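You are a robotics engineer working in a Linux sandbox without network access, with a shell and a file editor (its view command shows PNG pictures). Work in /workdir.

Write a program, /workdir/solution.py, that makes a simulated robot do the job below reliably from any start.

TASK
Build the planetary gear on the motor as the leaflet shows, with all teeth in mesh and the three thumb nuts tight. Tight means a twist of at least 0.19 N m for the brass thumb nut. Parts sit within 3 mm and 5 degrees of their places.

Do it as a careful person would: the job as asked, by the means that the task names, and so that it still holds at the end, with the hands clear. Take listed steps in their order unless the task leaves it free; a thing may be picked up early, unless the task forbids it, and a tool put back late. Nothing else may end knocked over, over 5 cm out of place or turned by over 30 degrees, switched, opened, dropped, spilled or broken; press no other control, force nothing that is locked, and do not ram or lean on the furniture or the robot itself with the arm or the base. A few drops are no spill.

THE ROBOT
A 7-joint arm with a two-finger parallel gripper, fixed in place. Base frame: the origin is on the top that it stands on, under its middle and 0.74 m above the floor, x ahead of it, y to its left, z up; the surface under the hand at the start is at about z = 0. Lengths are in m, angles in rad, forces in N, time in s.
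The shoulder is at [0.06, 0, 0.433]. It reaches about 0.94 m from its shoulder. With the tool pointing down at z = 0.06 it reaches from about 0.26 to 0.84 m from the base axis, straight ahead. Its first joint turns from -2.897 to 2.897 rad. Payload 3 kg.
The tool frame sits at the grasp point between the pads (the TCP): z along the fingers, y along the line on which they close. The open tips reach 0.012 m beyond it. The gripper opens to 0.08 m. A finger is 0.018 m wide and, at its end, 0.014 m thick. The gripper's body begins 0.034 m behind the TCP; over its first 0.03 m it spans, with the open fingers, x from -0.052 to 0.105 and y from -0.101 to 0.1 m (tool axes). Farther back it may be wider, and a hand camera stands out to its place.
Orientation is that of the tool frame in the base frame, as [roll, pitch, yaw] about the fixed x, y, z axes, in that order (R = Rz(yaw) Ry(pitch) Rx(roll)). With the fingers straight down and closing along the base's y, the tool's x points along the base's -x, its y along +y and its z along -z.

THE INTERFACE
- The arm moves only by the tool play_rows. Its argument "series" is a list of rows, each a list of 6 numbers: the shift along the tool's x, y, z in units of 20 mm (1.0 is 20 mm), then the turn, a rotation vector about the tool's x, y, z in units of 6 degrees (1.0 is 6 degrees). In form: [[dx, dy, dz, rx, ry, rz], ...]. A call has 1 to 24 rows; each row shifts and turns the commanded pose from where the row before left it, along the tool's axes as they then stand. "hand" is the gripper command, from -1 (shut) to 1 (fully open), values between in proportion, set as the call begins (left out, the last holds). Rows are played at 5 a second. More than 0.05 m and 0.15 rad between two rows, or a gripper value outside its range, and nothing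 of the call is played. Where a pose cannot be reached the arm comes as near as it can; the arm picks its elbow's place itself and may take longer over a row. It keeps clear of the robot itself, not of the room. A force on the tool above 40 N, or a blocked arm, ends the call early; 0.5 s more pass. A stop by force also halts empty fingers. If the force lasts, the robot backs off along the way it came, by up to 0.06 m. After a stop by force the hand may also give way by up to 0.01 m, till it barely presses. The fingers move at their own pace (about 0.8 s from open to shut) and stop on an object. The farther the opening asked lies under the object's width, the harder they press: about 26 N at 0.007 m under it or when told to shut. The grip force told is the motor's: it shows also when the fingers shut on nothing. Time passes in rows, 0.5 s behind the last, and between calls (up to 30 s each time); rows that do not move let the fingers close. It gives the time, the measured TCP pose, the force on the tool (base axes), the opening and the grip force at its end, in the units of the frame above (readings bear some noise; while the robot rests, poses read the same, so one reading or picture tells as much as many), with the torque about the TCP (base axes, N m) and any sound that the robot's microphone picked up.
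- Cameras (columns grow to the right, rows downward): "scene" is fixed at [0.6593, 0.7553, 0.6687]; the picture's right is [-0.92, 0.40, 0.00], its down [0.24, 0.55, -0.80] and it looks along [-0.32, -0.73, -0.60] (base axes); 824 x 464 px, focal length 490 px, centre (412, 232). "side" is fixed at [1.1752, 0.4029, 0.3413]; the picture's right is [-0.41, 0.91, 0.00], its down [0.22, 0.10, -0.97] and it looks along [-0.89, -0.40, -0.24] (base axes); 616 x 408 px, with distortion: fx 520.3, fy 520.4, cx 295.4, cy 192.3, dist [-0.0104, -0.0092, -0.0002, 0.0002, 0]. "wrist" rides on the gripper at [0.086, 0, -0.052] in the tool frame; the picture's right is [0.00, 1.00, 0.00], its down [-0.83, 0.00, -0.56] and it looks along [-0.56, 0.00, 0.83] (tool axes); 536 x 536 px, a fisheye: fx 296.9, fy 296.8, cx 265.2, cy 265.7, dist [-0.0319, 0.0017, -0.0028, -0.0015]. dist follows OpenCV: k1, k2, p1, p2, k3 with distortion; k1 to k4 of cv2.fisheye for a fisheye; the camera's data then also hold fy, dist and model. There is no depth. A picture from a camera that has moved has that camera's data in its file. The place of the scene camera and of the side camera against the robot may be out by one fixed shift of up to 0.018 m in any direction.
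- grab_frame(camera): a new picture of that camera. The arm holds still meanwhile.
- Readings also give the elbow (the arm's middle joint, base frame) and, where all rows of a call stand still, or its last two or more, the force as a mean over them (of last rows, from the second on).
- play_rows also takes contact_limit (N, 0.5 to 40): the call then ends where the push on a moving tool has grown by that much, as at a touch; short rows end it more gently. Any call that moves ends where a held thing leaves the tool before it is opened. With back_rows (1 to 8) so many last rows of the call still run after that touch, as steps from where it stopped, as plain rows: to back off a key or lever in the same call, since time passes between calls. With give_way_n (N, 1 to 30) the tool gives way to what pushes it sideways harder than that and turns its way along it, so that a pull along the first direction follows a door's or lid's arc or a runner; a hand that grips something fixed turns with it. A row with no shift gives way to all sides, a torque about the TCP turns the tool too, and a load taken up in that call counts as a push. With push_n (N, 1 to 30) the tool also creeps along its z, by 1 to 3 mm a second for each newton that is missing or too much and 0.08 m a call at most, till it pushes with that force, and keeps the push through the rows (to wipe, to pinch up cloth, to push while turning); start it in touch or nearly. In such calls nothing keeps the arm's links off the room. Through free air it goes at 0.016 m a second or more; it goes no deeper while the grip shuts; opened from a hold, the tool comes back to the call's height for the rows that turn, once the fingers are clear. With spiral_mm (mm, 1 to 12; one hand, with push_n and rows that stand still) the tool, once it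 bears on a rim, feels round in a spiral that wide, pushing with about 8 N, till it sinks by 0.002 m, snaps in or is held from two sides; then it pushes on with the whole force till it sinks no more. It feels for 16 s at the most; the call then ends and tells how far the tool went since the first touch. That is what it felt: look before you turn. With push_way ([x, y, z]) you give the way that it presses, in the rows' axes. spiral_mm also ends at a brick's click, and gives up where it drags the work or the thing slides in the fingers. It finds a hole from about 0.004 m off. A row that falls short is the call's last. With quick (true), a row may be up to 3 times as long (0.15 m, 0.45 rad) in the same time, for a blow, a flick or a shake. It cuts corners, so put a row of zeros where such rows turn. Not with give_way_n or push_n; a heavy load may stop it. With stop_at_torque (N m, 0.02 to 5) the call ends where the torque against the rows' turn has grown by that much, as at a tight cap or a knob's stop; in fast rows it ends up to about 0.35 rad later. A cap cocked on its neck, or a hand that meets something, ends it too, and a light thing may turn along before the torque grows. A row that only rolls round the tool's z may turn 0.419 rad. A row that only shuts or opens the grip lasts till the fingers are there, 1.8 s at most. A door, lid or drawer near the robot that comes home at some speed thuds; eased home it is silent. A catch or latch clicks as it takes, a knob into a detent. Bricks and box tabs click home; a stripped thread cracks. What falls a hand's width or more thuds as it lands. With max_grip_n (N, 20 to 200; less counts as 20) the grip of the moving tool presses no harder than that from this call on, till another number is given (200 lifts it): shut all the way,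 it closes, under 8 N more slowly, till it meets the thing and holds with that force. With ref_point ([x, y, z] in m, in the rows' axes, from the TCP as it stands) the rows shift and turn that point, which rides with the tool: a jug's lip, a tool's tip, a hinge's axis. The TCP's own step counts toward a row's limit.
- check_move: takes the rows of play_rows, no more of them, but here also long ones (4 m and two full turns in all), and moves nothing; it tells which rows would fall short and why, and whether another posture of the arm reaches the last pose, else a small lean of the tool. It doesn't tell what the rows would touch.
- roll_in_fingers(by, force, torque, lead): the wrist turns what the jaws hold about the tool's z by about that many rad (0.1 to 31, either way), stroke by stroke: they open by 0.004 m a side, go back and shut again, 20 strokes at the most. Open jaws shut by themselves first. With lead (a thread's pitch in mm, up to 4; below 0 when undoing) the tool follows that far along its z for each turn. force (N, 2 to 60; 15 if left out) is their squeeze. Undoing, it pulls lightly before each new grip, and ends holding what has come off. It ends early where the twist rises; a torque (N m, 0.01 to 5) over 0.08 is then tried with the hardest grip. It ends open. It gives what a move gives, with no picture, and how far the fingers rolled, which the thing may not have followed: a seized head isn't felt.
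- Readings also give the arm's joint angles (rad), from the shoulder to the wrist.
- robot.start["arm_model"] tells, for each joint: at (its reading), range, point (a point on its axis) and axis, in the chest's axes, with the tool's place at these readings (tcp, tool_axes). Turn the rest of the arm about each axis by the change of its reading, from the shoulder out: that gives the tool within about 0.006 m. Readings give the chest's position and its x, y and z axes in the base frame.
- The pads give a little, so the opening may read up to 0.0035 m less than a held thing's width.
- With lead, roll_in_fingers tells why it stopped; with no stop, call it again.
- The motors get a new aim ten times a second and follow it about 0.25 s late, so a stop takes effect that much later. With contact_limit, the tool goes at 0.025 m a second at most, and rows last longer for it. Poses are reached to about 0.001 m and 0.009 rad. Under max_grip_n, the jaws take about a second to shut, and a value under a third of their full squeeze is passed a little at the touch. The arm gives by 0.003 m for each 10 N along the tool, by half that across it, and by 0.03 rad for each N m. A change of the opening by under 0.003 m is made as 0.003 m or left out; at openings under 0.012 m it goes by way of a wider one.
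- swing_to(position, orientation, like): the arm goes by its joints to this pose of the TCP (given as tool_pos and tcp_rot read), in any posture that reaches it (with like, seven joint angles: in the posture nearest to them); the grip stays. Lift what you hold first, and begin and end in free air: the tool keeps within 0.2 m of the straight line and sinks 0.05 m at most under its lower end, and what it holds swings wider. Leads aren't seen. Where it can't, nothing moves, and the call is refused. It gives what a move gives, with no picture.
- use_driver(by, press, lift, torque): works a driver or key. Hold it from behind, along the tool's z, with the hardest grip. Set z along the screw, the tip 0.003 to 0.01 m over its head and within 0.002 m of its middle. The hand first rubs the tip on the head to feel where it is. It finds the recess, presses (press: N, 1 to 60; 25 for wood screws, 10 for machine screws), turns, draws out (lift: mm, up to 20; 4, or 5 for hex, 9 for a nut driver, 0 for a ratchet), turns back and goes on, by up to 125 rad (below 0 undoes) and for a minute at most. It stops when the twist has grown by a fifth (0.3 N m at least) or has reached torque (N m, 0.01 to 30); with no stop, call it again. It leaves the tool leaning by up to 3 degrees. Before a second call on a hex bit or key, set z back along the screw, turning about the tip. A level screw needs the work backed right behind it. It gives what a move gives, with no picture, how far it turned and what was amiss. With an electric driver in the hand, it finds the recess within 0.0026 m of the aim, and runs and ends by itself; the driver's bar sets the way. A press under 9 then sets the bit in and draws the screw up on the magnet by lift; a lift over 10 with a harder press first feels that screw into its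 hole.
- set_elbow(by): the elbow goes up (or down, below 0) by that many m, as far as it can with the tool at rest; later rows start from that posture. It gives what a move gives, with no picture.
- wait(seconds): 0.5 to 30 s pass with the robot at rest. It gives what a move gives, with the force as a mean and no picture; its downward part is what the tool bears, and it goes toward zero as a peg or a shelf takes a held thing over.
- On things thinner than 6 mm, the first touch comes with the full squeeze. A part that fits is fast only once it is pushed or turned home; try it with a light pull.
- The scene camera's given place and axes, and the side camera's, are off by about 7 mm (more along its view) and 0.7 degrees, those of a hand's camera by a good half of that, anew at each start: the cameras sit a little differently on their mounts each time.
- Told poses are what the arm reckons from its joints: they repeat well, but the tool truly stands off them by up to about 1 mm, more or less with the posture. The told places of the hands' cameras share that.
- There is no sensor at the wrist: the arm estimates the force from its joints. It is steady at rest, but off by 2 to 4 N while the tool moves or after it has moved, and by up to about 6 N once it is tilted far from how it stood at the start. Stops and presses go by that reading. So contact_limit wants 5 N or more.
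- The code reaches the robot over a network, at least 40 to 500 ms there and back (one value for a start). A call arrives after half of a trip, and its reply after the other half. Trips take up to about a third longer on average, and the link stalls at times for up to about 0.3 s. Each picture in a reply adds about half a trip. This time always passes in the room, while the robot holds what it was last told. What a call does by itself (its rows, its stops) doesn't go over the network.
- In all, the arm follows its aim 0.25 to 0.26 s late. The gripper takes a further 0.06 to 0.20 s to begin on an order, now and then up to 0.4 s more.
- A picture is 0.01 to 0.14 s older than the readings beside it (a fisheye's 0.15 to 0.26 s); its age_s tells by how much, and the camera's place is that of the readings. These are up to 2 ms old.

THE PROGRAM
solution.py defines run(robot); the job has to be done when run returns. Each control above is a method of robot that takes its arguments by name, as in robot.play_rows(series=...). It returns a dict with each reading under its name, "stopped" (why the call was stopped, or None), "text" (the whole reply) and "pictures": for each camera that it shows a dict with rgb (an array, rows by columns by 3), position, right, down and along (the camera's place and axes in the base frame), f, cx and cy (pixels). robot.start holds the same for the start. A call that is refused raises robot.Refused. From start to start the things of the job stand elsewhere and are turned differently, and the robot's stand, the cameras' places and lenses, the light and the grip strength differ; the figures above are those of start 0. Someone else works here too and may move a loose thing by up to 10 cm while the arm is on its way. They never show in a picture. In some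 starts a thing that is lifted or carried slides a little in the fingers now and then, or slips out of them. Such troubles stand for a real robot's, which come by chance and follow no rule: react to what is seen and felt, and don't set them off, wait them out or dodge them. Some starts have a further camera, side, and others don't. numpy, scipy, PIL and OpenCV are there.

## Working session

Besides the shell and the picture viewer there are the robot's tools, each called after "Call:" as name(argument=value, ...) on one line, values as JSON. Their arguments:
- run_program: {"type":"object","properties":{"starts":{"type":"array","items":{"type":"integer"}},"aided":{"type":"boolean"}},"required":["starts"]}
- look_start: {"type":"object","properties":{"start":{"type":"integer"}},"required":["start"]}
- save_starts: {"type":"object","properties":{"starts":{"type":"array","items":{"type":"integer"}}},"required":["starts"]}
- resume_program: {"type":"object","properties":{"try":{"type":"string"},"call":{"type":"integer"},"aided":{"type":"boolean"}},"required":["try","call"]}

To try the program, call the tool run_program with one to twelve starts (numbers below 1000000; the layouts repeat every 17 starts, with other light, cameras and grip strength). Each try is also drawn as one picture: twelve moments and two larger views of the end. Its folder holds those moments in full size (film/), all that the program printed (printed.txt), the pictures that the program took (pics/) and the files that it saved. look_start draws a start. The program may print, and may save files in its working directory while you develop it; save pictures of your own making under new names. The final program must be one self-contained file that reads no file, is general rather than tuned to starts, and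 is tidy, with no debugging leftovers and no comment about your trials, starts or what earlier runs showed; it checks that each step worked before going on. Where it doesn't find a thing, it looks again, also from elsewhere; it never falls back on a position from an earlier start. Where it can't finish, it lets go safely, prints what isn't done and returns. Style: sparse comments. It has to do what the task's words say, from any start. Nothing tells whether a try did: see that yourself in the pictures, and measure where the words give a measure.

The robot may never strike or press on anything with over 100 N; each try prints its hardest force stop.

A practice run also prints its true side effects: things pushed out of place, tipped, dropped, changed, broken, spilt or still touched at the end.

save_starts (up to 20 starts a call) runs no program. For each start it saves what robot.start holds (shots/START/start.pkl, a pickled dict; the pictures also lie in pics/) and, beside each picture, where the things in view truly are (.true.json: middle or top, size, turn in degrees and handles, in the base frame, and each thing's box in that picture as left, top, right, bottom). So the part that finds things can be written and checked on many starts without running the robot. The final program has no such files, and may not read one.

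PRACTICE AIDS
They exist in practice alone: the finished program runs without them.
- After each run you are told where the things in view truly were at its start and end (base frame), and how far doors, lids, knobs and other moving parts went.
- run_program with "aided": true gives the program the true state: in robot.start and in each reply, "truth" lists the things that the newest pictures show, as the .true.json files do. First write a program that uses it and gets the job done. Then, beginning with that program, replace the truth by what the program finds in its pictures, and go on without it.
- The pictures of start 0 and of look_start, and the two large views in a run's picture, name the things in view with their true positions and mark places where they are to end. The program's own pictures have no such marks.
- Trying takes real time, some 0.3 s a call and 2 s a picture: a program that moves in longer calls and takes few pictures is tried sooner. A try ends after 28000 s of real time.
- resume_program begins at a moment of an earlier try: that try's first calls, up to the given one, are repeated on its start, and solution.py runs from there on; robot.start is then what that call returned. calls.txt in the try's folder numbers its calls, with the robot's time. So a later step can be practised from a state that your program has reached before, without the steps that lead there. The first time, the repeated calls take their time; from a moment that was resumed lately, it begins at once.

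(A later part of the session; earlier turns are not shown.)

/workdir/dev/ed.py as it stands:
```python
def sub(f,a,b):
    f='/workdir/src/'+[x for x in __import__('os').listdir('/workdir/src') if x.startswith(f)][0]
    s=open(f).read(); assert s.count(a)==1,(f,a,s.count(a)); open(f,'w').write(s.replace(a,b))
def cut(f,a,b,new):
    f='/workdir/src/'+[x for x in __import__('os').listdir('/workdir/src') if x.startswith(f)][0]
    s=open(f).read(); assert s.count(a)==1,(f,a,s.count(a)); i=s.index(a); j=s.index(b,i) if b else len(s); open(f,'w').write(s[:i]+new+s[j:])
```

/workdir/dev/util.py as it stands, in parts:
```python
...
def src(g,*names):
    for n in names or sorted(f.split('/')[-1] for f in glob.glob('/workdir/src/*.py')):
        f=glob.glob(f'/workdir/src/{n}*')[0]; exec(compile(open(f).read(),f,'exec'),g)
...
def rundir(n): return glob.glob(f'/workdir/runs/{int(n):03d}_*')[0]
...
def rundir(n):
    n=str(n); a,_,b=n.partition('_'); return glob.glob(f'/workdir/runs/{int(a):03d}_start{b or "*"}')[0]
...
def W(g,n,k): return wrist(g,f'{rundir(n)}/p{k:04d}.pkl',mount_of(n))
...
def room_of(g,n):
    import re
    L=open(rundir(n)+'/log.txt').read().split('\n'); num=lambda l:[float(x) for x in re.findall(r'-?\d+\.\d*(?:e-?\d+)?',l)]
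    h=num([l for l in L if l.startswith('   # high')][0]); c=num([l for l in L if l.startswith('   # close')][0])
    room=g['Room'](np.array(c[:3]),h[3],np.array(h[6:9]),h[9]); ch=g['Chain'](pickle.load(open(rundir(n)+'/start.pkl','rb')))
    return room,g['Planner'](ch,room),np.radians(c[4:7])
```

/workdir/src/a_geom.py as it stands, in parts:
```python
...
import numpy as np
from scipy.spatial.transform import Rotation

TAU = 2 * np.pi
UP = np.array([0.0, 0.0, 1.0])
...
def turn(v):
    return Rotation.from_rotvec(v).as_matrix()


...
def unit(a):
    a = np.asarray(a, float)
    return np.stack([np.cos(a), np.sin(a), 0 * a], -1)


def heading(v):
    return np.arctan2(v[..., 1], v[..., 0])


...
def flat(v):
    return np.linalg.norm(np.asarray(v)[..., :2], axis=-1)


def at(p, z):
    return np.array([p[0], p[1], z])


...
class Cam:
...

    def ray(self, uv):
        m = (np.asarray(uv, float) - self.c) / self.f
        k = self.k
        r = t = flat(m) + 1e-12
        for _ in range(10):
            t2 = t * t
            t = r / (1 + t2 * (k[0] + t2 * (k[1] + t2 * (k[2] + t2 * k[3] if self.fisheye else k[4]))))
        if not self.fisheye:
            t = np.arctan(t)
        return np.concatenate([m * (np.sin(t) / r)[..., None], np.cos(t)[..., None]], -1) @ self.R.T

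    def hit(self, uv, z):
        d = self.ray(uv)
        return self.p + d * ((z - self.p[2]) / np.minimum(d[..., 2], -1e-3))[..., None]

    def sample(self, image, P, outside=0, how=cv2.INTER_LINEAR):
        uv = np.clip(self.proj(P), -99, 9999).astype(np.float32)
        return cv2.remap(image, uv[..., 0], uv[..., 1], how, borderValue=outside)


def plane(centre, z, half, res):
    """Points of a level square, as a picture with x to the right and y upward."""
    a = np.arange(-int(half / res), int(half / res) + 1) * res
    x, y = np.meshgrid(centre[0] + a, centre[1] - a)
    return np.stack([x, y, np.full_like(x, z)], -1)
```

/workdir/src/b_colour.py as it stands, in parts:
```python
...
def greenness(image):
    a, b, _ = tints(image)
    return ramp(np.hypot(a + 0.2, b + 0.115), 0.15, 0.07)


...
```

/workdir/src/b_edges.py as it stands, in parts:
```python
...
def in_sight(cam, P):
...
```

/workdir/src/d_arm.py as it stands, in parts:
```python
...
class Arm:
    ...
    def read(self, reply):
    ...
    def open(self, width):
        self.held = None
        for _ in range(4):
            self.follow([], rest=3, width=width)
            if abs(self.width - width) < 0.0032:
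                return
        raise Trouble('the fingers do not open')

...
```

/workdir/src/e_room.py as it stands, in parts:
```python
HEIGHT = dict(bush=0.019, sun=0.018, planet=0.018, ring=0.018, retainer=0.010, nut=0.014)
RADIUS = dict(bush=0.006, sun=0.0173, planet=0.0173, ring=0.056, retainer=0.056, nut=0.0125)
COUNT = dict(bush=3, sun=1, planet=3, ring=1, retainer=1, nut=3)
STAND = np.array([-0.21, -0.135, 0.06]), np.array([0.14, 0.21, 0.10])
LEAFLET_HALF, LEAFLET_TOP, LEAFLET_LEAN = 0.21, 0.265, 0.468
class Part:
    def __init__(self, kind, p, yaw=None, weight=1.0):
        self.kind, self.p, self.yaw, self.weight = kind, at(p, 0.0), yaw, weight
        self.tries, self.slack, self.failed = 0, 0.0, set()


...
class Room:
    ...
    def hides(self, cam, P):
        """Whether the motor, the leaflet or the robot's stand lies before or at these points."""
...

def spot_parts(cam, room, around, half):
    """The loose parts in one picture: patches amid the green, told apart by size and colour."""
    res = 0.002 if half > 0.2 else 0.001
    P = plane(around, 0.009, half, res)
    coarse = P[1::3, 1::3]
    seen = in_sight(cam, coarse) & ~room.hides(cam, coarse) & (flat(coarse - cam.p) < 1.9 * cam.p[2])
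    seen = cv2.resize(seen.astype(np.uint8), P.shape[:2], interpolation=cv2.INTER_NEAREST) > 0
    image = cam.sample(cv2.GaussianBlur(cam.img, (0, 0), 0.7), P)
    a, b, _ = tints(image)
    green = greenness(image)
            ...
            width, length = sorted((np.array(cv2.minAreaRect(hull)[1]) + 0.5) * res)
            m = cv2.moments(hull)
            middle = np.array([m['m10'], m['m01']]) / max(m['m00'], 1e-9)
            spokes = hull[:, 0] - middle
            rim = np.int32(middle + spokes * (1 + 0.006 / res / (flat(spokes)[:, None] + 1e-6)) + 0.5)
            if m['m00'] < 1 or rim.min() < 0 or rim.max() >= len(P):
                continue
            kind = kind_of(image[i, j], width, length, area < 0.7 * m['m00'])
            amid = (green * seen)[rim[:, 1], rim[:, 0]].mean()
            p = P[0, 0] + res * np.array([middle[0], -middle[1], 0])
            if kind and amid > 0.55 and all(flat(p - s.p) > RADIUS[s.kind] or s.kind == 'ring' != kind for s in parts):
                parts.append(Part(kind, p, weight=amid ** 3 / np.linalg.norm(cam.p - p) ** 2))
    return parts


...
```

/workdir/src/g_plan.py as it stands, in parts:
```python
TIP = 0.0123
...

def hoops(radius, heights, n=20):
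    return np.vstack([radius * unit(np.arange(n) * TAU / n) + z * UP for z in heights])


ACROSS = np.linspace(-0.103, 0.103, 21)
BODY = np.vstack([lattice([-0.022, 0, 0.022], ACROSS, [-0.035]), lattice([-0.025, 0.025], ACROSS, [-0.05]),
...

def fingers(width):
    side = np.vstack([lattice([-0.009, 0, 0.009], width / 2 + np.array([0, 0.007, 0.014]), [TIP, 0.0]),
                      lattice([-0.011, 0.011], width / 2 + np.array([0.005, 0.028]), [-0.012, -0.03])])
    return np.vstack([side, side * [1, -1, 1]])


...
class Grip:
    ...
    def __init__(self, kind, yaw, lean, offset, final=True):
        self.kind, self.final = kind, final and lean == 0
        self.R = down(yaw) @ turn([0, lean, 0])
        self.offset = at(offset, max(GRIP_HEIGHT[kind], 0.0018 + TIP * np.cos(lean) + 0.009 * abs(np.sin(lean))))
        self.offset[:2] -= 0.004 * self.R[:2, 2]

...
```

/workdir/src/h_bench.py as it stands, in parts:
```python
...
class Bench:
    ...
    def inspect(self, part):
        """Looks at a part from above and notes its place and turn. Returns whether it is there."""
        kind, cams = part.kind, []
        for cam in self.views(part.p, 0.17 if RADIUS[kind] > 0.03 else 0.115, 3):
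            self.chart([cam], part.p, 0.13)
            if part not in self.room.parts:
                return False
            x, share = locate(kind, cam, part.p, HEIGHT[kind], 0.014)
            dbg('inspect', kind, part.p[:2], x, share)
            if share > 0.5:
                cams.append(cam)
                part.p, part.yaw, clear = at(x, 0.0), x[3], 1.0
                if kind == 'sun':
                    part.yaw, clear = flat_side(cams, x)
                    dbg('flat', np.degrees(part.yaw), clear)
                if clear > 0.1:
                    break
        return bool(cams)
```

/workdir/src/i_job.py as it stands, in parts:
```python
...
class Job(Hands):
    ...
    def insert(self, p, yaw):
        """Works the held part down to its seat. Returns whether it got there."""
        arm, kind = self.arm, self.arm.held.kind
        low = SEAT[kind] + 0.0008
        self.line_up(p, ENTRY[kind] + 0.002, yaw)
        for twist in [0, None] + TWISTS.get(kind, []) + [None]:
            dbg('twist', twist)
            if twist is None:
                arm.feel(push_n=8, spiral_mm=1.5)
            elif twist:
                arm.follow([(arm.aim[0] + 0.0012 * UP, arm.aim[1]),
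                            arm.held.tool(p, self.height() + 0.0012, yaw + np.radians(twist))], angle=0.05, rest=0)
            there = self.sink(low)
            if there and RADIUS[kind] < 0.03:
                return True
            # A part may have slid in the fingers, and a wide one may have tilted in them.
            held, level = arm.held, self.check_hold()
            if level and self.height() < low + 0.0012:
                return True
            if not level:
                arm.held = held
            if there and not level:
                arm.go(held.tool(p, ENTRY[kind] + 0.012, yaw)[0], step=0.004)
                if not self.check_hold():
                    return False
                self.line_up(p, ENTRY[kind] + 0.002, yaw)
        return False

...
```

```bash
cd /workdir/dev && python3 - <<'E'
from ed import *
sub('a',"from scipy.spatial","from scipy.optimize import minimize\nfrom scipy.spatial")
cut('a',"    def hit(self, uv, z):","    def sample","")
cut('a',"    def ray(self, uv):","    def sample","")
sub('e',"self.tries, self.slack, self.failed = 0, 0.0, set()","self.tries, self.slack, self.failed, self.lying = 0, 0.0, set(), False")
sub('e','''def spot_parts(cam, room, around, half):
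    """The loose parts in one picture: patches amid the green, told apart by size and colour."""''','''def spot_parts(cam, room, around, half, lost=None):
    """The loose parts in one picture: patches amid the green, told apart by size and colour.
    A small part of the lost kind may lie on its side, and is then hard to tell."""''')
sub('e',"            amid = (green","""            if lost in SMALL and kind in (None, 'bush', 'nut') and width > 0.01 and length < 0.06:
                kind = lost
            amid = (green""")
sub('e',"STAND = np","SMALL = ('bush', 'sun', 'planet', 'nut')\nSTAND = np")
sub('i',"if there and RADIUS[kind] < 0.03:","if there and kind in SMALL:")
sub('h',"0.17 if RADIUS[kind] > 0.03 else 0.115","0.115 if kind in SMALL else 0.17")
sub('g',"def fingers(width):",'''def lowest(lean):
    """The least height of the TCP that keeps the fingertips off the top."""
    return 0.0018 + TIP * np.cos(lean) + 0.009 * abs(np.sin(lean))


def fingers(width):''')
sub('g',"0.0018 + TIP * np.cos(lean) + 0.009 * abs(np.sin(lean))))","lowest(lean)))")
cut('g',"def hoops(","ACROSS =","")
sub('a',"def plane(centre",'''def hoops(radius, heights, n=20):
    return np.vstack([radius * unit(np.arange(n) * TAU / n) + z * UP for z in heights])


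def plane(centre''')
open('/workdir/src/f_parts.py','a').write('''

def on_side(kind, cams, room, p):
    """If the outline near p is that of a part on its side rather than upright: its middle and its axis' heading."""
    P, patches = plane(p, 0.009, 0.06, 0.0005), []
    for cam in cams:
        other = greenness(cam.sample(cv2.GaussianBlur(cam.img, (0, 0), 0.7), P)) < 0.4
        _, labels = cv2.connectedComponents((other & in_sight(cam, P) & ~room.hides(cam, P)).astype(np.uint8))
        near = labels[(labels > 0) & (flat(P - p) < 0.015)]
        if len(near) > 100:
            patches.append((cam.p, cv2.convexHull(np.float32(P[labels == np.bincount(near).argmax(), :2] * 1000))))
    drum = hoops(RADIUS[kind], (-HEIGHT[kind] / 2, HEIGHT[kind] / 2))

    def misfit(x, tilt):
        Q = drum @ turn(tilt * unit(x[2] / 10 + TAU / 4)).T
        Q += at(p[:2] + x[:2] / 1000, -Q[:, 2].min())
        total = 0.0
        for eye, patch in patches:
            hull = cv2.convexHull(np.float32((eye + (Q - eye) * (0.009 - eye[2]) / (Q[:, 2:] - eye[2]))[:, :2] * 1000))
            both = cv2.intersectConvexConvex(hull, patch)[0]
            total += both / (cv2.contourArea(hull) + cv2.contourArea(patch) - both)
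        return 1 - total / max(len(patches), 1)

    def best(tilt, starts):
        return min((minimize(misfit, [0, 0, a], (tilt,), 'Nelder-Mead', options=dict(
            initial_simplex=[0, 0, a] + 3 * np.eye(4, 3), xatol=0.05, fatol=0.002)) for a in starts), key=lambda found: found.fun)

    upright, lying = best(0.0, [0]), best(TAU / 4, [0, 8, 16, 24])
    dbg('side', kind, len(patches), round(upright.fun, 2), round(lying.fun, 2), lying.x)
    if lying.fun < min(upright.fun - 0.03, 0.3):
        return at(p[:2] + lying.x[:2] / 1000, 0.0), lying.x[2] / 10
    return None
''')
E
python3 - <<'E'
from util import *
src(globals(),'a','b_c','b_e','c','d','e','f','g')
def dbg(*a): print(*a,end=' ')
import re,time
r='21_0'; room,_,_=room_of(globals(),r); L=open(rundir(r)+'/log.txt').read().split('\n'); S=[]
for i,l in enumerate(L):
    if '# inspect' in l:
        k=[int(x.split()[0]) for x in L[:i] if ' PIC ' in x][-1]; v=re.findall(r'-?\d+\.\d*',l); S.append((l.split()[2],k,np.array([float(v[0]),float(v[1]),0]),float(v[-1])))
j=[i for i,s in enumerate(S) if s[3]<.5 and s[0]=='nut'][0]
for grp in [[s] for s in S[:j:3]]+[S[j:j+1],S[j+1:j+2],S[j:j+3]]:
    t=time.time(); print(round(grp[0][3],2),end=' '); print(on_side(grp[0][0],[W(globals(),r,s[1]) for s in grp],room,grp[0][2]),round(time.time()-t,1)) if grp[0][0] in SMALL else print()
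cams=[W(globals(),r,s[1]) for s in S[j:j+3]]; print([t for t in cams[0].d['truth'] if 'nut' in t['name'] and abs(t['centre'][1]+.277)<.01])
import subprocess; print(subprocess.getoutput("cat ../runs/0{19,21}_*/log.txt 2>/dev/null; cat ../runs/019_*/log.txt ../runs/021_*/log.txt | grep '# inspect' | awk '{k=$3; v=$NF; if(v>0.5){n[k]++; if(v<0.7) m[k]++}} END{for(k in n) print k,n[k],m[k]}'")[-120:])
E
```

```text
0.78 side bush 1 0.04 0.3 [-1.5989  1.1213 -2.2792] None 0.4
0.9 side bush 1 0.04 0.3 [ 1.4716  1.8607 25.7998] None 0.4
1.0 side sun 1 0.03 0.18 [-0.5465  2.132  22.7705] None 0.4
0.99 side planet 1 0.16 0.15 [ 8.3036 -2.9555 17.5332] None 0.3
0.91 
0.78 side nut 1 0.04 0.15 [ 0.7554  1.9386 -8.5162] None 0.3
0.4 side nut 1 0.07 0.15 [-0.5164 -2.5424 12.5278] None 0.3
0.38 side nut 1 0.09 0.12 [-3.9388  3.699  17.5363] None 0.4
0.4 side nut 3 0.1 0.28 [ 0.0788 -0.2735 14.1355] None 1.0
[{'name': 'brass thumb nut', 'centre': [0.395, -0.277, 0.007], 'size': [0.025, 0.025, 0.014], 'yaw': 87.0, 'tilt': 180, 'foot_top_z': [0.0, 0.014]}]
784] F[-1.3, -2.3, 0.2] T[0.15, -0.19, -0.14] w0.0379 g0.2  
nut 53 4
ring 19 
bush 48 5
retainer 20 
sun 17 
planet 64 
```

```bash
cd /workdir; ls; ls src dev; wc -l src/*.py; cat dev/build.sh; cat dev/ed.py
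```

```text
__pycache__
dev
pics
runs
shots
solution.py
src
start0
dev:
a.png
b.png
build.sh
cal9.pkl
cam.py
e1.py
e2.py
e3.py
e4.py
ed.py
exp1.py
h0.npy
h1.npy
jig0.py
jig1.py
jig2.py
jig3.py
jig4.py
lg.sh
lib0.py
lib1.py
names.py
off.npy
ov.py
ov0.png
ov1.png
ov2.png
rec.py
show.py
slips.py
sum.sh
t.py
t2.py
t3.py
t4.py
t5.py
t6.py
util.py
vis1.py

src:
a_geom.py
b_colour.py
b_edges.py
c_motor.py
d_arm.py
e_room.py
f_parts.py
g_plan.py
h_bench.py
i_job.py
  107 src/a_geom.py
   23 src/b_colour.py
   70 src/b_edges.py
   85 src/c_motor.py
  173 src/d_arm.py
  156 src/e_room.py
  140 src/f_parts.py
  164 src/g_plan.py
  182 src/h_bench.py
  413 src/i_job.py
 1513 total
#!/bin/bash
# build.sh [extra.py]: the sources, an optional experiment, and the recorder
cd /workdir; cat src/*.py $1 dev/rec.py > solution.py; python3 -m py_compile solution.py && wc -l solution.py
def sub(f,a,b):
    f='/workdir/src/'+[x for x in __import__('os').listdir('/workdir/src') if x.startswith(f)][0]
    s=open(f).read(); assert s.count(a)==1,(f,a,s.count(a)); open(f,'w').write(s.replace(a,b))
def cut(f,a,b,new):
    f='/workdir/src/'+[x for x in __import__('os').listdir('/workdir/src') if x.startswith(f)][0]
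    s=open(f).read(); assert s.count(a)==1,(f,a,s.count(a)); i=s.index(a); j=s.index(b,i) if b else len(s); open(f,'w').write(s[:i]+new+s[j:])
```

```bash
cd /workdir; cat src/a_geom.py src/d_arm.py
```

```text
"""Builds the planetary gear on the motor: bushes, sun, planets, ring, retainer, thumb nuts."""
import copy
import itertools

import cv2
import numpy as np
from scipy.optimize import minimize
from scipy.spatial.transform import Rotation

TAU = 2 * np.pi
UP = np.array([0.0, 0.0, 1.0])
CAMERA_PLACE = np.array([0.0864, 0.0, -0.0523])
CAMERA_AXES = np.array([[0, 1, 0], [-0.82658, 0, -0.56282], [-0.56282, 0, 0.82658]]).T


def turn(v):
    return Rotation.from_rotvec(v).as_matrix()


def rotvec(R):
    return Rotation.from_matrix(R).as_rotvec()


def unit(a):
    a = np.asarray(a, float)
    return np.stack([np.cos(a), np.sin(a), 0 * a], -1)


def heading(v):
    return np.arctan2(v[..., 1], v[..., 0])


def wrap(a, period=TAU):
    return (a + period / 2) % period - period / 2


def flat(v):
    return np.linalg.norm(np.asarray(v)[..., :2], axis=-1)


def at(p, z):
    return np.array([p[0], p[1], z])


def ramp(v, a, b):
    return np.clip((v - a) / (b - a), 0, 1)


def down(yaw):
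    """Fingers straight down, with the camera's side of the hand towards yaw."""
    c, s = np.cos(yaw), np.sin(yaw)
    return np.array([[c, s, 0], [s, -c, 0], [0, 0, -1.0]])


class Cam:
    def __init__(self, pic):
        self.rgb = pic['rgb']
        self.p = np.array(pic['position'], float)
        u, _, v = np.linalg.svd(np.array([pic['right'], pic['down'], pic['along']], float).T)
        self.R = u @ v
        self.f = np.array([pic['f'], pic.get('fy', pic['f'])])
        self.c = np.array([pic['cx'], pic['cy']])
        self.fisheye = pic.get('model') == 'fisheye'
        self.k = np.array(pic.get('dist', [0] * 5), float)
        self.tool = None

    def prepare(self, top):
        gain = np.ones(3) if top is None else np.array([85, 105, 93]) / top
        self.img = np.minimum(self.rgb * gain, 255 * gain.min()).astype(np.float32)
        self.chroma = self.img @ np.float32([-0.7, 1, -0.3])

    def mounted(self, mount, shift=0.0):
        """This wrist picture with the camera's true seat on the hand: a shift and a turn in its own axes."""
        p, R = self.tool
        cam = copy.copy(self)
        cam.p = p + R @ (CAMERA_PLACE + CAMERA_AXES @ mount[:3]) + shift
        cam.R = R @ CAMERA_AXES @ turn(mount[3:])
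        return cam

    def proj(self, P):
        Q = (np.asarray(P, float) - self.p) @ self.R
        k = self.k
        if self.fisheye:
            r = flat(Q) + 1e-12
            t = np.arctan2(r, Q[..., 2])
            t2 = np.minimum(t * t, 2.0)
            gain = t * (1 + t2 * (k[0] + t2 * (k[1] + t2 * (k[2] + t2 * k[3])))) / r
        else:
            z = np.maximum(Q[..., 2], 1e-3)
            r2 = np.minimum((flat(Q) / z) ** 2, 1.5)
            gain = (1 + r2 * (k[0] + r2 * (k[1] + r2 * k[4]))) / z
        return Q[..., :2] * gain[..., None] * self.f + self.c

    def sample(self, image, P, outside=0, how=cv2.INTER_LINEAR):
        uv = np.clip(self.proj(P), -99, 9999).astype(np.float32)
        return cv2.remap(image, uv[..., 0], uv[..., 1], how, borderValue=outside)


def hoops(radius, heights, n=20):
    return np.vstack([radius * unit(np.arange(n) * TAU / n) + z * UP for z in heights])


def plane(centre, z, half, res):
    """Points of a level square, as a picture with x to the right and y upward."""
    a = np.arange(-int(half / res), int(half / res) + 1) * res
    x, y = np.meshgrid(centre[0] + a, centre[1] - a)
    return np.stack([x, y, np.full_like(x, z)], -1)


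GRIP_FORCE = 38
TWIST, TWISTED = 1.2, (0, 2.2, -2.2)


class Trouble(Exception):
    """The job cannot go on."""


class Slipped(Exception):
    """The part has left the fingers."""


def between(a, b, t):
    return a[0] + (b[0] - a[0]) * t, a[1] @ turn(rotvec(a[1].T @ b[1]) * t)


def apart(a, b):
    return np.linalg.norm(b[0] - a[0]), np.linalg.norm(rotvec(a[1].T @ b[1]))


def steps(a, b, step, angle):
    n = int(max(1, *np.ceil(np.divide(apart(a, b), (step, angle)))))
    return [between(a, b, (k + 1) / n) for k in range(n)]


class Chain:
    """The arm's kinematics."""

    def __init__(self, start):
        model, chest = start['arm_model'], np.array(start['chest position'])
        self.zero = np.array(model['at'])
        self.low, self.high = np.array(model['range']).T + [[0.05], [-0.05]]
        self.low[6] += 0.2
        self.high[6] -= 0.2
        self.points = np.array(model['point']) + chest
        self.axes = np.array(model['axis']) / np.linalg.norm(model['axis'], axis=1)[:, None]
        self.skew = np.array([np.cross(np.eye(3), a) for a in self.axes])
        self.tcp = np.array(model['tcp']) + chest
        self.tool = Rotation.from_matrix(np.array(model['tool_axes']).T).as_matrix()
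        self.shoulder = self.points[0]

    def pose(self, q):
        d = (q - self.zero)[:, None, None]
        steps = np.eye(3) + np.sin(d) * self.skew + (1 - np.cos(d)) * (self.skew @ self.skew)
        R, t, points, axes = np.eye(3), np.zeros(3), [], []
        for S, p, a in zip(steps, self.points, self.axes):
            points.append(R @ p + t)
            axes.append(R @ a)
            R, t = R @ S, t + R @ (p - S @ p)
        return R @ self.tcp + t, R @ self.tool, np.array(points), np.array(axes)

    def joints(self, p, R, twist=0.0):
        """Joint angles for a pose, elbow up, or None. With a twist the wrist is turned over, to reach near the base."""
        azimuth, reach = heading(p - self.shoulder), flat(p - self.shoulder)
        bend = np.interp(reach, (0.25, 0.5, 0.8), (2.9, 2.3, 1.0))
        roll = wrap(azimuth + TAU * 3 / 8 - heading(R[:, 1]) - twist) - TAU / 8
        return self.near(p, R, np.array([azimuth + 0.15 * twist, 0.6, 0, bend, twist, np.pi - 0.6 - bend, roll]))

    def near(self, p, R, q):
        """Joint angles for a pose in the posture of q, or None."""
        twisted = abs(q[4]) > TWIST
        q = np.clip(q, self.low, self.high)
        for _ in range(30):
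            now, B, points, axes = self.pose(q)
            error = np.r_[p - now, 0.3 * rotvec(R @ B.T)]
            if np.linalg.norm(error) < 2e-4:
                return q if twisted == (abs(q[4]) > TWIST) and abs(q[2]) < 1 else None
            ease = np.array([1, 1, 0.3 * twisted, 1, 1, 1, 1])
            for _ in range(2):
                J = np.r_[np.cross(axes, now - points).T, 0.3 * axes.T] * ease
                step = ease * (J.T @ np.linalg.solve(J @ J.T + 1e-5 * np.eye(6), error))
                stuck = (q <= self.low) & (step < 0) | (q >= self.high) & (step > 0)
                if not (twisted and stuck.any()):
                    break
                ease = ease * ~stuck
            q = np.clip(q + step * min(1, 0.4 / (abs(step).max() + 1e-9)), self.low, self.high)
        return None


class Arm:
    """Moves to poses in the base frame; aim is the commanded pose, p and R the measured one."""

    def __init__(self, robot):
        self.robot = robot
        self.chain = Chain(robot.start)
        self.held = self.top = None
        self.mount = np.zeros(6)
        self.read(robot.start)
        self.aim = self.p, self.R

    def read(self, reply):
        self.p = np.array(reply['tool_pos'])
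        self.R = Rotation.from_euler('xyz', reply['tcp_rot']).as_matrix()
        self.q = np.array(reply['joint angles'])
        self.width, self.grip = reply['gripper_width'], reply['gripper_force']
        self.force = np.array(reply['ft_force'])
        if reply.get('stopped'):
            self.aim = self.p, self.R
        if self.held and self.width < self.held.width - 0.004:
            held, self.held = self.held, None
            raise Slipped(held.pose((self.p, self.R)))
        return reply.get('stopped')

    def posture(self):
        """The joints for the aim, without the drift of the elbow; or None."""
        return self.q if abs(self.q[4]) > TWIST else self.chain.joints(*self.aim)

    def follow(self, poses, step=0.04, angle=0.14, rest=1, width=None, **options):
        """Straight lines through the poses. Returns why the arm stopped early, or None."""
        way = [self.aim]
        for pose in poses:
            way += steps(way[-1], pose, step, angle)
        way += way[-1:] * rest
        if width is not None:
            options['hand'] = float(np.clip(width / 0.04 - 1, -1, 1))
        for i in range(0, len(way) - 1, 24):
            leg = way[i:i + 25]
            rows = [np.r_[a[1].T @ (b[0] - a[0]) / 0.02, rotvec(a[1].T @ b[1]) / np.radians(6)].tolist()
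                    for a, b in zip(leg, leg[1:])]
            self.aim = leg[-1]
            stopped = self.read(self.robot.play_rows(series=rows, **options))
            if stopped and "row's line" in stopped:
                line = [between(a, b, t) for a, b in zip(leg, leg[1:]) for t in np.linspace(0, 1, 9)]
                self.aim = min(line, key=lambda pose: np.linalg.norm(pose[0] - self.p))
            if stopped:
                return stopped
        return None

    def go(self, p, R=None, **options):
        return self.follow([(np.array(p, float), self.aim[1] if R is None else R)], **options)

    def feel(self, **options):
        """Presses on along the tool, feeling round for the hole."""
        self.follow([], rest=2, **options)
        self.aim = self.p, self.R

    def shut(self):
        self.follow([], rest=3, width=0.0, max_grip_n=GRIP_FORCE)

    def open(self, width):
        self.held = None
        for _ in range(4):
            self.follow([], rest=3, width=width)
            if abs(self.width - width) < 0.0032:
                return
        raise Trouble('the fingers do not open')

    def roll(self, **options):
        """Turns what the fingers hold, stroke by stroke. Returns whether the twist rose to the torque asked for."""
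        self.held = None
        stopped = self.read(self.robot.roll_in_fingers(**options))
        self.aim = self.p, self.R
        return 'twist' in (stopped or '')

    def swing(self, p, R, q):
        orientation = Rotation.from_matrix(R).as_euler('xyz').tolist()
        try:
            reply = self.robot.swing_to(position=p.tolist(), orientation=orientation, like=q.tolist())
        except self.robot.Refused as refusal:
            return str(refusal) or 'refused'
        self.aim = p, R
        return self.read(reply)

    def look(self):
        cam = Cam(self.robot.grab_frame(camera='wrist')['pictures']['wrist'])
        top, share = top_colour(cam.rgb)
        if self.top is None or share > 0.3:
            self.top = top
        cam.prepare(self.top)
        cam.tool, cam.width = (self.p, cam.R @ CAMERA_AXES.T), self.width
        return cam.mounted(self.mount)
```

```bash
cd /workdir; cat src/e_room.py src/f_parts.py
```

```text
HEIGHT = dict(bush=0.019, sun=0.018, planet=0.018, ring=0.018, retainer=0.010, nut=0.014)
RADIUS = dict(bush=0.006, sun=0.0173, planet=0.0173, ring=0.056, retainer=0.056, nut=0.0125)
COUNT = dict(bush=3, sun=1, planet=3, ring=1, retainer=1, nut=3)
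SMALL = ('bush', 'sun', 'planet', 'nut')
STAND = np.array([-0.21, -0.135, 0.06]), np.array([0.14, 0.21, 0.10])
LEAFLET_HALF, LEAFLET_TOP, LEAFLET_LEAN = 0.21, 0.265, 0.468


class Part:
    def __init__(self, kind, p, yaw=None, weight=1.0):
        self.kind, self.p, self.yaw, self.weight = kind, at(p, 0.0), yaw, weight
        self.tries, self.slack, self.failed, self.lying = 0, 0.0, set(), False


def box_gap(P, low, high):
    out = np.maximum(low - P, P - high)
    return np.linalg.norm(np.maximum(out, 0), axis=-1) + np.minimum(out.max(-1), 0)


def drum_gap(P, centre, radius, top):
    a, b = flat(P - centre) - radius, P[..., 2] - top
    return np.hypot(np.maximum(a, 0), np.maximum(b, 0)) + np.minimum(np.maximum(a, b), 0)


def spot_leaflet(cams, around):
    """The middle of the leaflet's lower edge and the way it leans, with a score."""
    res = 0.004
    P = plane(around, 0.0, 0.7, res)
    paper, green, views = np.zeros((3,) + P.shape[:2], np.float32)
    for cam in cams:
        soft = cv2.GaussianBlur(cam.img, (0, 0), 1.0)
        seen = in_sight(cam, P)
        paper += seen * cam.sample(greyness(soft) * ramp(soft.mean(2), 90, 130), P)
        green += seen * cam.sample(greenness(soft), P)
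        views += seen
    both = np.dstack([paper, green]) / np.maximum(views, 1)[..., None]
    n, span = len(P) // 2, int(2 * LEAFLET_HALF / res)
    best = (-1.0, None, 0.0)
    for back in np.radians(np.arange(0, 360, 1.5)):
        M = cv2.getRotationMatrix2D((n, n), -np.degrees(back), 1)
        turned = cv2.warpAffine(both, M, both.shape[:2])
        edge = np.roll(turned[..., 0], -1, 1) * np.roll(turned[..., 1], 1, 1)
        score = 2 * cv2.blur(edge, (1, span)) - 1.5 * cv2.blur(edge, (1, span * 3 // 2))
        _, value, _, (j, i) = cv2.minMaxLoc(score[n - 70:n + 71, n + 20:n + 100])
        if value > best[0]:
            best = (value, at(around, 0) + res * ((j + 18) * unit(back) + (70 - i) * unit(back + TAU / 4)), back)
    return best


class Room:
    """What stands on the top, and how far points are from it."""

    def __init__(self, motor, motor_yaw, leaflet, leaflet_back):
        self.motor, self.motor_axes = motor, turn(motor_yaw * UP)
        self.leaflet, self.leaflet_axes = leaflet, turn(leaflet_back * UP)
        self.parts = []

    def leaflet_gap(self, P):
        Q = (P - self.leaflet) @ self.leaflet_axes
        front = Q[..., 2] * np.sin(LEAFLET_LEAN) - Q[..., 0] * np.cos(LEAFLET_LEAN)
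        sheet = np.maximum(np.maximum(front, abs(Q[..., 1]) - LEAFLET_HALF - 0.01), Q[..., 2] - LEAFLET_TOP)
        return np.minimum(sheet, 0.2 - Q[..., 0])

    def motor_gap(self, P):
        base = box_gap((P - self.motor) @ self.motor_axes, np.array([-BASE, -BASE, -1]), np.array([BASE, BASE, 0.01]))
        return np.minimum.reduce([base, drum_gap(P, self.motor, 0.06, 0.101), drum_gap(P, self.motor, 0.043, 0.117)])

    def stand_gap(self, P):
        return np.minimum(box_gap(P, *STAND), drum_gap(P, np.array([-0.035, 0.035, 0]), 0.125, 0.1))

    def hides(self, cam, P):
        """Whether the motor, the leaflet or the robot's stand lies before or at these points."""
        hidden = np.zeros(P.shape[:-1], bool)
        for z in (0.0, 0.02, 0.045, 0.07, 0.1):
            Q = P + (cam.p - P) * (np.maximum(z - P[..., 2], 0) / (cam.p[2] - P[..., 2]))[..., None]
            hidden |= (self.motor_gap(Q) < 0.002) | (self.leaflet_gap(Q) < 0.004) | (self.stand_gap(Q) < 0.004)
        return hidden


def kind_of(pixels, width, length, hollow):
    a, b, light = (np.median(v) for v in tints(pixels))
    if b - a > 0.25:
        return 'retainer' if 0.075 < width < 0.115 and length < 0.135 else None
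    if width > 0.095:
        return 'ring' if hollow and length < 0.15 and light < np.log(100) and abs(a - b) < 0.25 else None
    if width > 0.044 or length > width + 0.036 or length < 0.009:
        return None
    if a > 0.33:
        return 'sun' if width > 0.026 and b < -0.2 else None
    if a - b > 0.2 or light > np.log(150) and width < 0.029:
        return 'bush' if width < 0.0205 else 'nut' if width < 0.034 else None
    return 'planet' if width > 0.028 and np.percentile(pixels.mean(1), 80) > 95 else None


def spot_parts(cam, room, around, half, lost=None):
    """The loose parts in one picture: patches amid the green, told apart by size and colour.
    A small part of the lost kind may lie on its side, and is then hard to tell."""
    res = 0.002 if half > 0.2 else 0.001
    P = plane(around, 0.009, half, res)
    coarse = P[1::3, 1::3]
    seen = in_sight(cam, coarse) & ~room.hides(cam, coarse) & (flat(coarse - cam.p) < 1.9 * cam.p[2])
    seen = cv2.resize(seen.astype(np.uint8), P.shape[:2], interpolation=cv2.INTER_NEAREST) > 0
    image = cam.sample(cv2.GaussianBlur(cam.img, (0, 0), 0.7), P)
    a, b, _ = tints(image)
    green = greenness(image)
    other = seen & (green < 0.4)
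    parts = []
    for mask in (other, other & (a - b > 0.2), other & (a - b < 0.2)):
        count, labels, boxes, _ = cv2.connectedComponentsWithStats(mask.astype(np.uint8))
        for k in range(1, count):
            left, top, wide, high, area = boxes[k]
            if area * res ** 2 < 7e-5 or max(wide, high) * res > 0.16:
                continue
            i, j = np.nonzero(labels[top:top + high, left:left + wide] == k)
            i, j = i + top, j + left
            hull = cv2.convexHull(np.c_[j, i].astype(np.int32))
            width, length = sorted((np.array(cv2.minAreaRect(hull)[1]) + 0.5) * res)
            m = cv2.moments(hull)
            middle = np.array([m['m10'], m['m01']]) / max(m['m00'], 1e-9)
            spokes = hull[:, 0] - middle
            rim = np.int32(middle + spokes * (1 + 0.006 / res / (flat(spokes)[:, None] + 1e-6)) + 0.5)
            if m['m00'] < 1 or rim.min() < 0 or rim.max() >= len(P):
                continue
            kind = kind_of(image[i, j], width, length, area < 0.7 * m['m00'])
            if lost in SMALL and kind in (None, 'bush', 'nut') and width > 0.01 and length < 0.06:
                kind = lost
            amid = (green * seen)[rim[:, 1], rim[:, 0]].mean()
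            p = P[0, 0] + res * np.array([middle[0], -middle[1], 0])
            if kind and amid > 0.55 and all(flat(p - s.p) > RADIUS[s.kind] or s.kind == 'ring' != kind for s in parts):
                parts.append(Part(kind, p, weight=amid ** 3 / np.linalg.norm(cam.p - p) ** 2))
    return parts


def gone(cam, room, part):
    """Whether the picture shows bare top where a part was."""
    radius = dict(ring=0.051, retainer=0.008).get(part.kind, 0.6 * RADIUS[part.kind])
    P = (part.p + HEIGHT[part.kind] / 2 * UP + radius * unit(np.arange(16) * TAU / 16))[None]
    if not in_sight(cam, P).all() or room.hides(cam, P).any() or flat(cam.p - part.p) > 1.5 * cam.p[2]:
        return False
    return greenness(cam.sample(cv2.GaussianBlur(cam.img, (0, 0), 0.7), P)).mean() > 0.9


def merged(sightings):
    """One part for each place where several pictures agree, the best supported first."""
    groups = []
    for part in sorted(sightings, key=lambda s: -s.weight):
        group = next((g for g in groups if flat(g[0].p - part.p) < 0.018), None)
        groups.append([part]) if group is None else group.append(part)
    parts = []
    for group in groups:
        kind = max(COUNT, key=lambda k: sum(s.weight for s in group if s.kind == k))
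        weights = np.array([s.weight * (s.kind == kind) for s in group])
        parts.append(Part(kind, weights @ [s.p for s in group] / weights.sum(), weight=weights.sum()))
    return sorted(parts, key=lambda s: -s.weight)


# Outlines of the parts in mm, anticlockwise. A tooth, an arm or the sun's flat lies along x.
def circle(r):
    return r * unit(np.arange(96) * TAU / 96)[:, :2]


def star(half, n):
    z = np.array([(x, -y) for x, y in half] + half[::-1]) @ [1, 1j]
    z = np.outer(np.exp(1j * TAU * np.arange(n) / n), z).ravel()
    return np.c_[z.real, z.imag]


def traced(loop, step):
    """Points (m) and tangents along a closed outline, without its corners."""
    loop = np.vstack([loop, loop[:1]])
    s = np.r_[0, np.cumsum(flat(np.diff(loop, axis=0)))]
    u = np.linspace(0, s[-1], max(24, int(s[-1] / step)), endpoint=False)
    before, here, after = (np.c_[np.interp(v % s[-1], s, loop[:, 0]), np.interp(v % s[-1], s, loop[:, 1]), 0 * v]
                           for v in (u - 0.4, u, u + 0.4))
    smooth = flat(after - before) > 0.76
    return here[smooth] / 1000, (after - before)[smooth] / flat(after - before)[smooth, None]


GEAR = star([(11.6, 3.05), (11.85, 2.0), (13.7, 2.2), (15, 1.8), (16.3, 1.15), (17.25, 0.45)], 12)
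LOOPS = dict(
    bush=[circle(5.9), circle(3.45)[::-1]],
    nut=[circle(12.35), circle(3.2)[::-1]],
    sun=[GEAR],
    planet=[GEAR, circle(6.2)[::-1]],
    ring=[circle(56), star([(47.75, 3.78), (46.63, 2.87), (45.01, 1.83), (42.79, 0.83)], 36)[::-1]],
    retainer=[star([(6.36, 11), (52, 11), (54.8, 9.8), (56, 7)], 3)]
    + [circle(3.35)[::-1] + 30 * unit(a)[:2] for a in np.arange(3) * TAU / 3])
RIMS = {kind: [traced(loop, 0.7 if RADIUS[kind] < 0.03 else 1.2) for loop in loops] for kind, loops in LOOPS.items()}
SUN_BORE = traced(np.minimum(circle(4.05), [3.0, 9]), 0.5)
PERIOD = dict(bush=TAU / 24, nut=TAU / 24, sun=TAU / 12, planet=TAU / 12, ring=TAU / 36, retainer=TAU / 3)


def attitude(x):
    """A part's pose x is the middle of its top face, its yaw and its tilt about the base's x and y."""
    return turn([x[4], x[5], 0]) @ turn(x[3] * UP)


def part_edges(kind, cam, x, foot):
    A = attitude(x)
    P, T = (np.vstack(v) for v in zip(*RIMS[kind]))
    seen = np.ones(len(P), bool)
    if foot and kind not in ('sun', 'planet'):
        low, along = RIMS[kind][0]
        sight = cam.p - x[:3] - low @ A.T
        facing = (np.cross(along, UP) @ A.T * sight).sum(1) > 0.3 * np.linalg.norm(sight, axis=1)
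        P, T, seen = np.vstack([P, low - HEIGHT[kind] * UP]), np.vstack([T, along]), np.r_[seen, facing]
    return cam, x[:3] + P @ A.T, T @ A.T, np.zeros(len(P), bool), seen


def edge_maps(cam, centre, z, half, res):
    """Edge strength on a level plane for eight directions of the edge."""
    P = plane(centre, z, half, res)
    image = cv2.GaussianBlur(np.sqrt(cam.sample(cam.img, P)), (0, 0), 0.0003 / res)
    gx, gy = cv2.Sobel(image, -1, 1, 0), -cv2.Sobel(image, -1, 0, 1)
    across = np.array([np.linalg.norm(gy * np.cos(a) - gx * np.sin(a), axis=2) for a in np.arange(8) * TAU / 16])
    across = np.maximum(across - np.roll(across, 4, 0), 0) * in_sight(cam, P)
    return across / (across + 0.004 / res * 0.5)


def rim_scores(maps, P, T, yaw, res, shifts):
    A, n = turn(yaw * UP), maps.shape[1] // 2
    j, i = np.rint(P @ A.T / res).astype(int)[:, :2].T
    bins = np.rint(heading(T @ A.T) / (TAU / 16)).astype(int) % 8
    return sum(maps[b, n - y - shifts:n - y + shifts + 1, n + x - shifts:n + x + shifts + 1]
               for b, x, y in zip(bins, j, i)) / len(P)


def locate(kind, cam, guess, z, search=0.006):
    """The pose of a level part near a guess, and the share of its outline that shows."""
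    res = 0.0003 if RADIUS[kind] < 0.03 else 0.0005
    shifts = int(search / res)
    maps = edge_maps(cam, guess, z, RADIUS[kind] + search + 0.003, res)
    P, T = (np.vstack(v) for v in zip(*RIMS[kind]))
    best = (-1.0, None)
    for yaw in [0.0] if kind in ('bush', 'nut') else np.arange(0, PERIOD[kind], 0.0007 / RADIUS[kind]):
        _, value, _, (j, i) = cv2.minMaxLoc(rim_scores(maps, P, T, yaw, res, shifts))
        if value > best[0]:
            best = (value, [guess[0] + (j - shifts) * res, guess[1] - (i - shifts) * res, z, yaw, 0, 0])
    return fit_part(kind, [cam], best[1])


def agreement(kind, cam, x):
    """How well the outline of a part at x lies on the picture's edges."""
    _, P, T, _, seen = part_edges(kind, cam, x, True)
    seen &= in_sight(cam, P)
    uv, _, strength = edges(cam, cam.img, P, T, 2.0)
    return (np.exp(-flat(uv - cam.proj(P)) ** 2) * ramp(strength, 4, 16))[seen].sum() / max(seen.sum(), 20)


def fit_part(kind, cams, x, shift=0.002, rise=1e-6, tilt=1e-6, reaches=(2.5, 1.5)):
    spin = 1e-6 if kind in ('bush', 'nut') else 0.05
    return fit(lambda x: [part_edges(kind, cam, x, tilt > 1e-3) for cam in cams], x,
               [shift, shift, rise, spin, tilt, tilt], reaches)


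def flat_side(cams, x):
    """The sun's yaw, turned by whole teeth so that the flat of its bore lies along x, and how clear the choice is."""
    res, yaws = 0.0001, x[3] + np.arange(12) * TAU / 12
    maps = [edge_maps(cam, x, x[2], 0.006, res) for cam in cams]
    scores = np.array([sum(rim_scores(m, *SUN_BORE, yaw, res, 2).max() for m in maps) for yaw in yaws])
    second, first = np.sort(scores)[-2:]
    return yaws[np.argmax(scores)], 1 - second / first


def on_side(kind, cams, room, p):
    """If the outline near p is that of a part on its side rather than upright: its middle and its axis' heading."""
    P, patches = plane(p, 0.009, 0.06, 0.0005), []
    for cam in cams:
        other = greenness(cam.sample(cv2.GaussianBlur(cam.img, (0, 0), 0.7), P)) < 0.4
        _, labels = cv2.connectedComponents((other & in_sight(cam, P) & ~room.hides(cam, P)).astype(np.uint8))
        near = labels[(labels > 0) & (flat(P - p) < 0.015)]
        if len(near) > 100:
            patches.append((cam.p, cv2.convexHull(np.float32(P[labels == np.bincount(near).argmax(), :2] * 1000))))
    drum = hoops(RADIUS[kind], (-HEIGHT[kind] / 2, HEIGHT[kind] / 2))

    def misfit(x, tilt):
        Q = drum @ turn(tilt * unit(x[2] / 10 + TAU / 4)).T
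        Q += at(p[:2] + x[:2] / 1000, -Q[:, 2].min())
        total = 0.0
        for eye, patch in patches:
            hull = cv2.convexHull(np.float32((eye + (Q - eye) * (0.009 - eye[2]) / (Q[:, 2:] - eye[2]))[:, :2] * 1000))
            both = cv2.intersectConvexConvex(hull, patch)[0]
            total += both / (cv2.contourArea(hull) + cv2.contourArea(patch) - both)
        return 1 - total / max(len(patches), 1)

    def best(tilt, starts):
        return min((minimize(misfit, [0, 0, a], (tilt,), 'Nelder-Mead', options=dict(
            initial_simplex=[0, 0, a] + 3 * np.eye(4, 3), xatol=0.05, fatol=0.002)) for a in starts), key=lambda found: found.fun)

    upright, lying = best(0.0, [0]), best(TAU / 4, [0, 8, 16, 24])
    dbg('side', kind, len(patches), round(upright.fun, 2), round(lying.fun, 2), lying.x)
    if lying.fun < min(upright.fun - 0.03, 0.3):
        return at(p[:2] + lying.x[:2] / 1000, 0.0), lying.x[2] / 10
    return None
```

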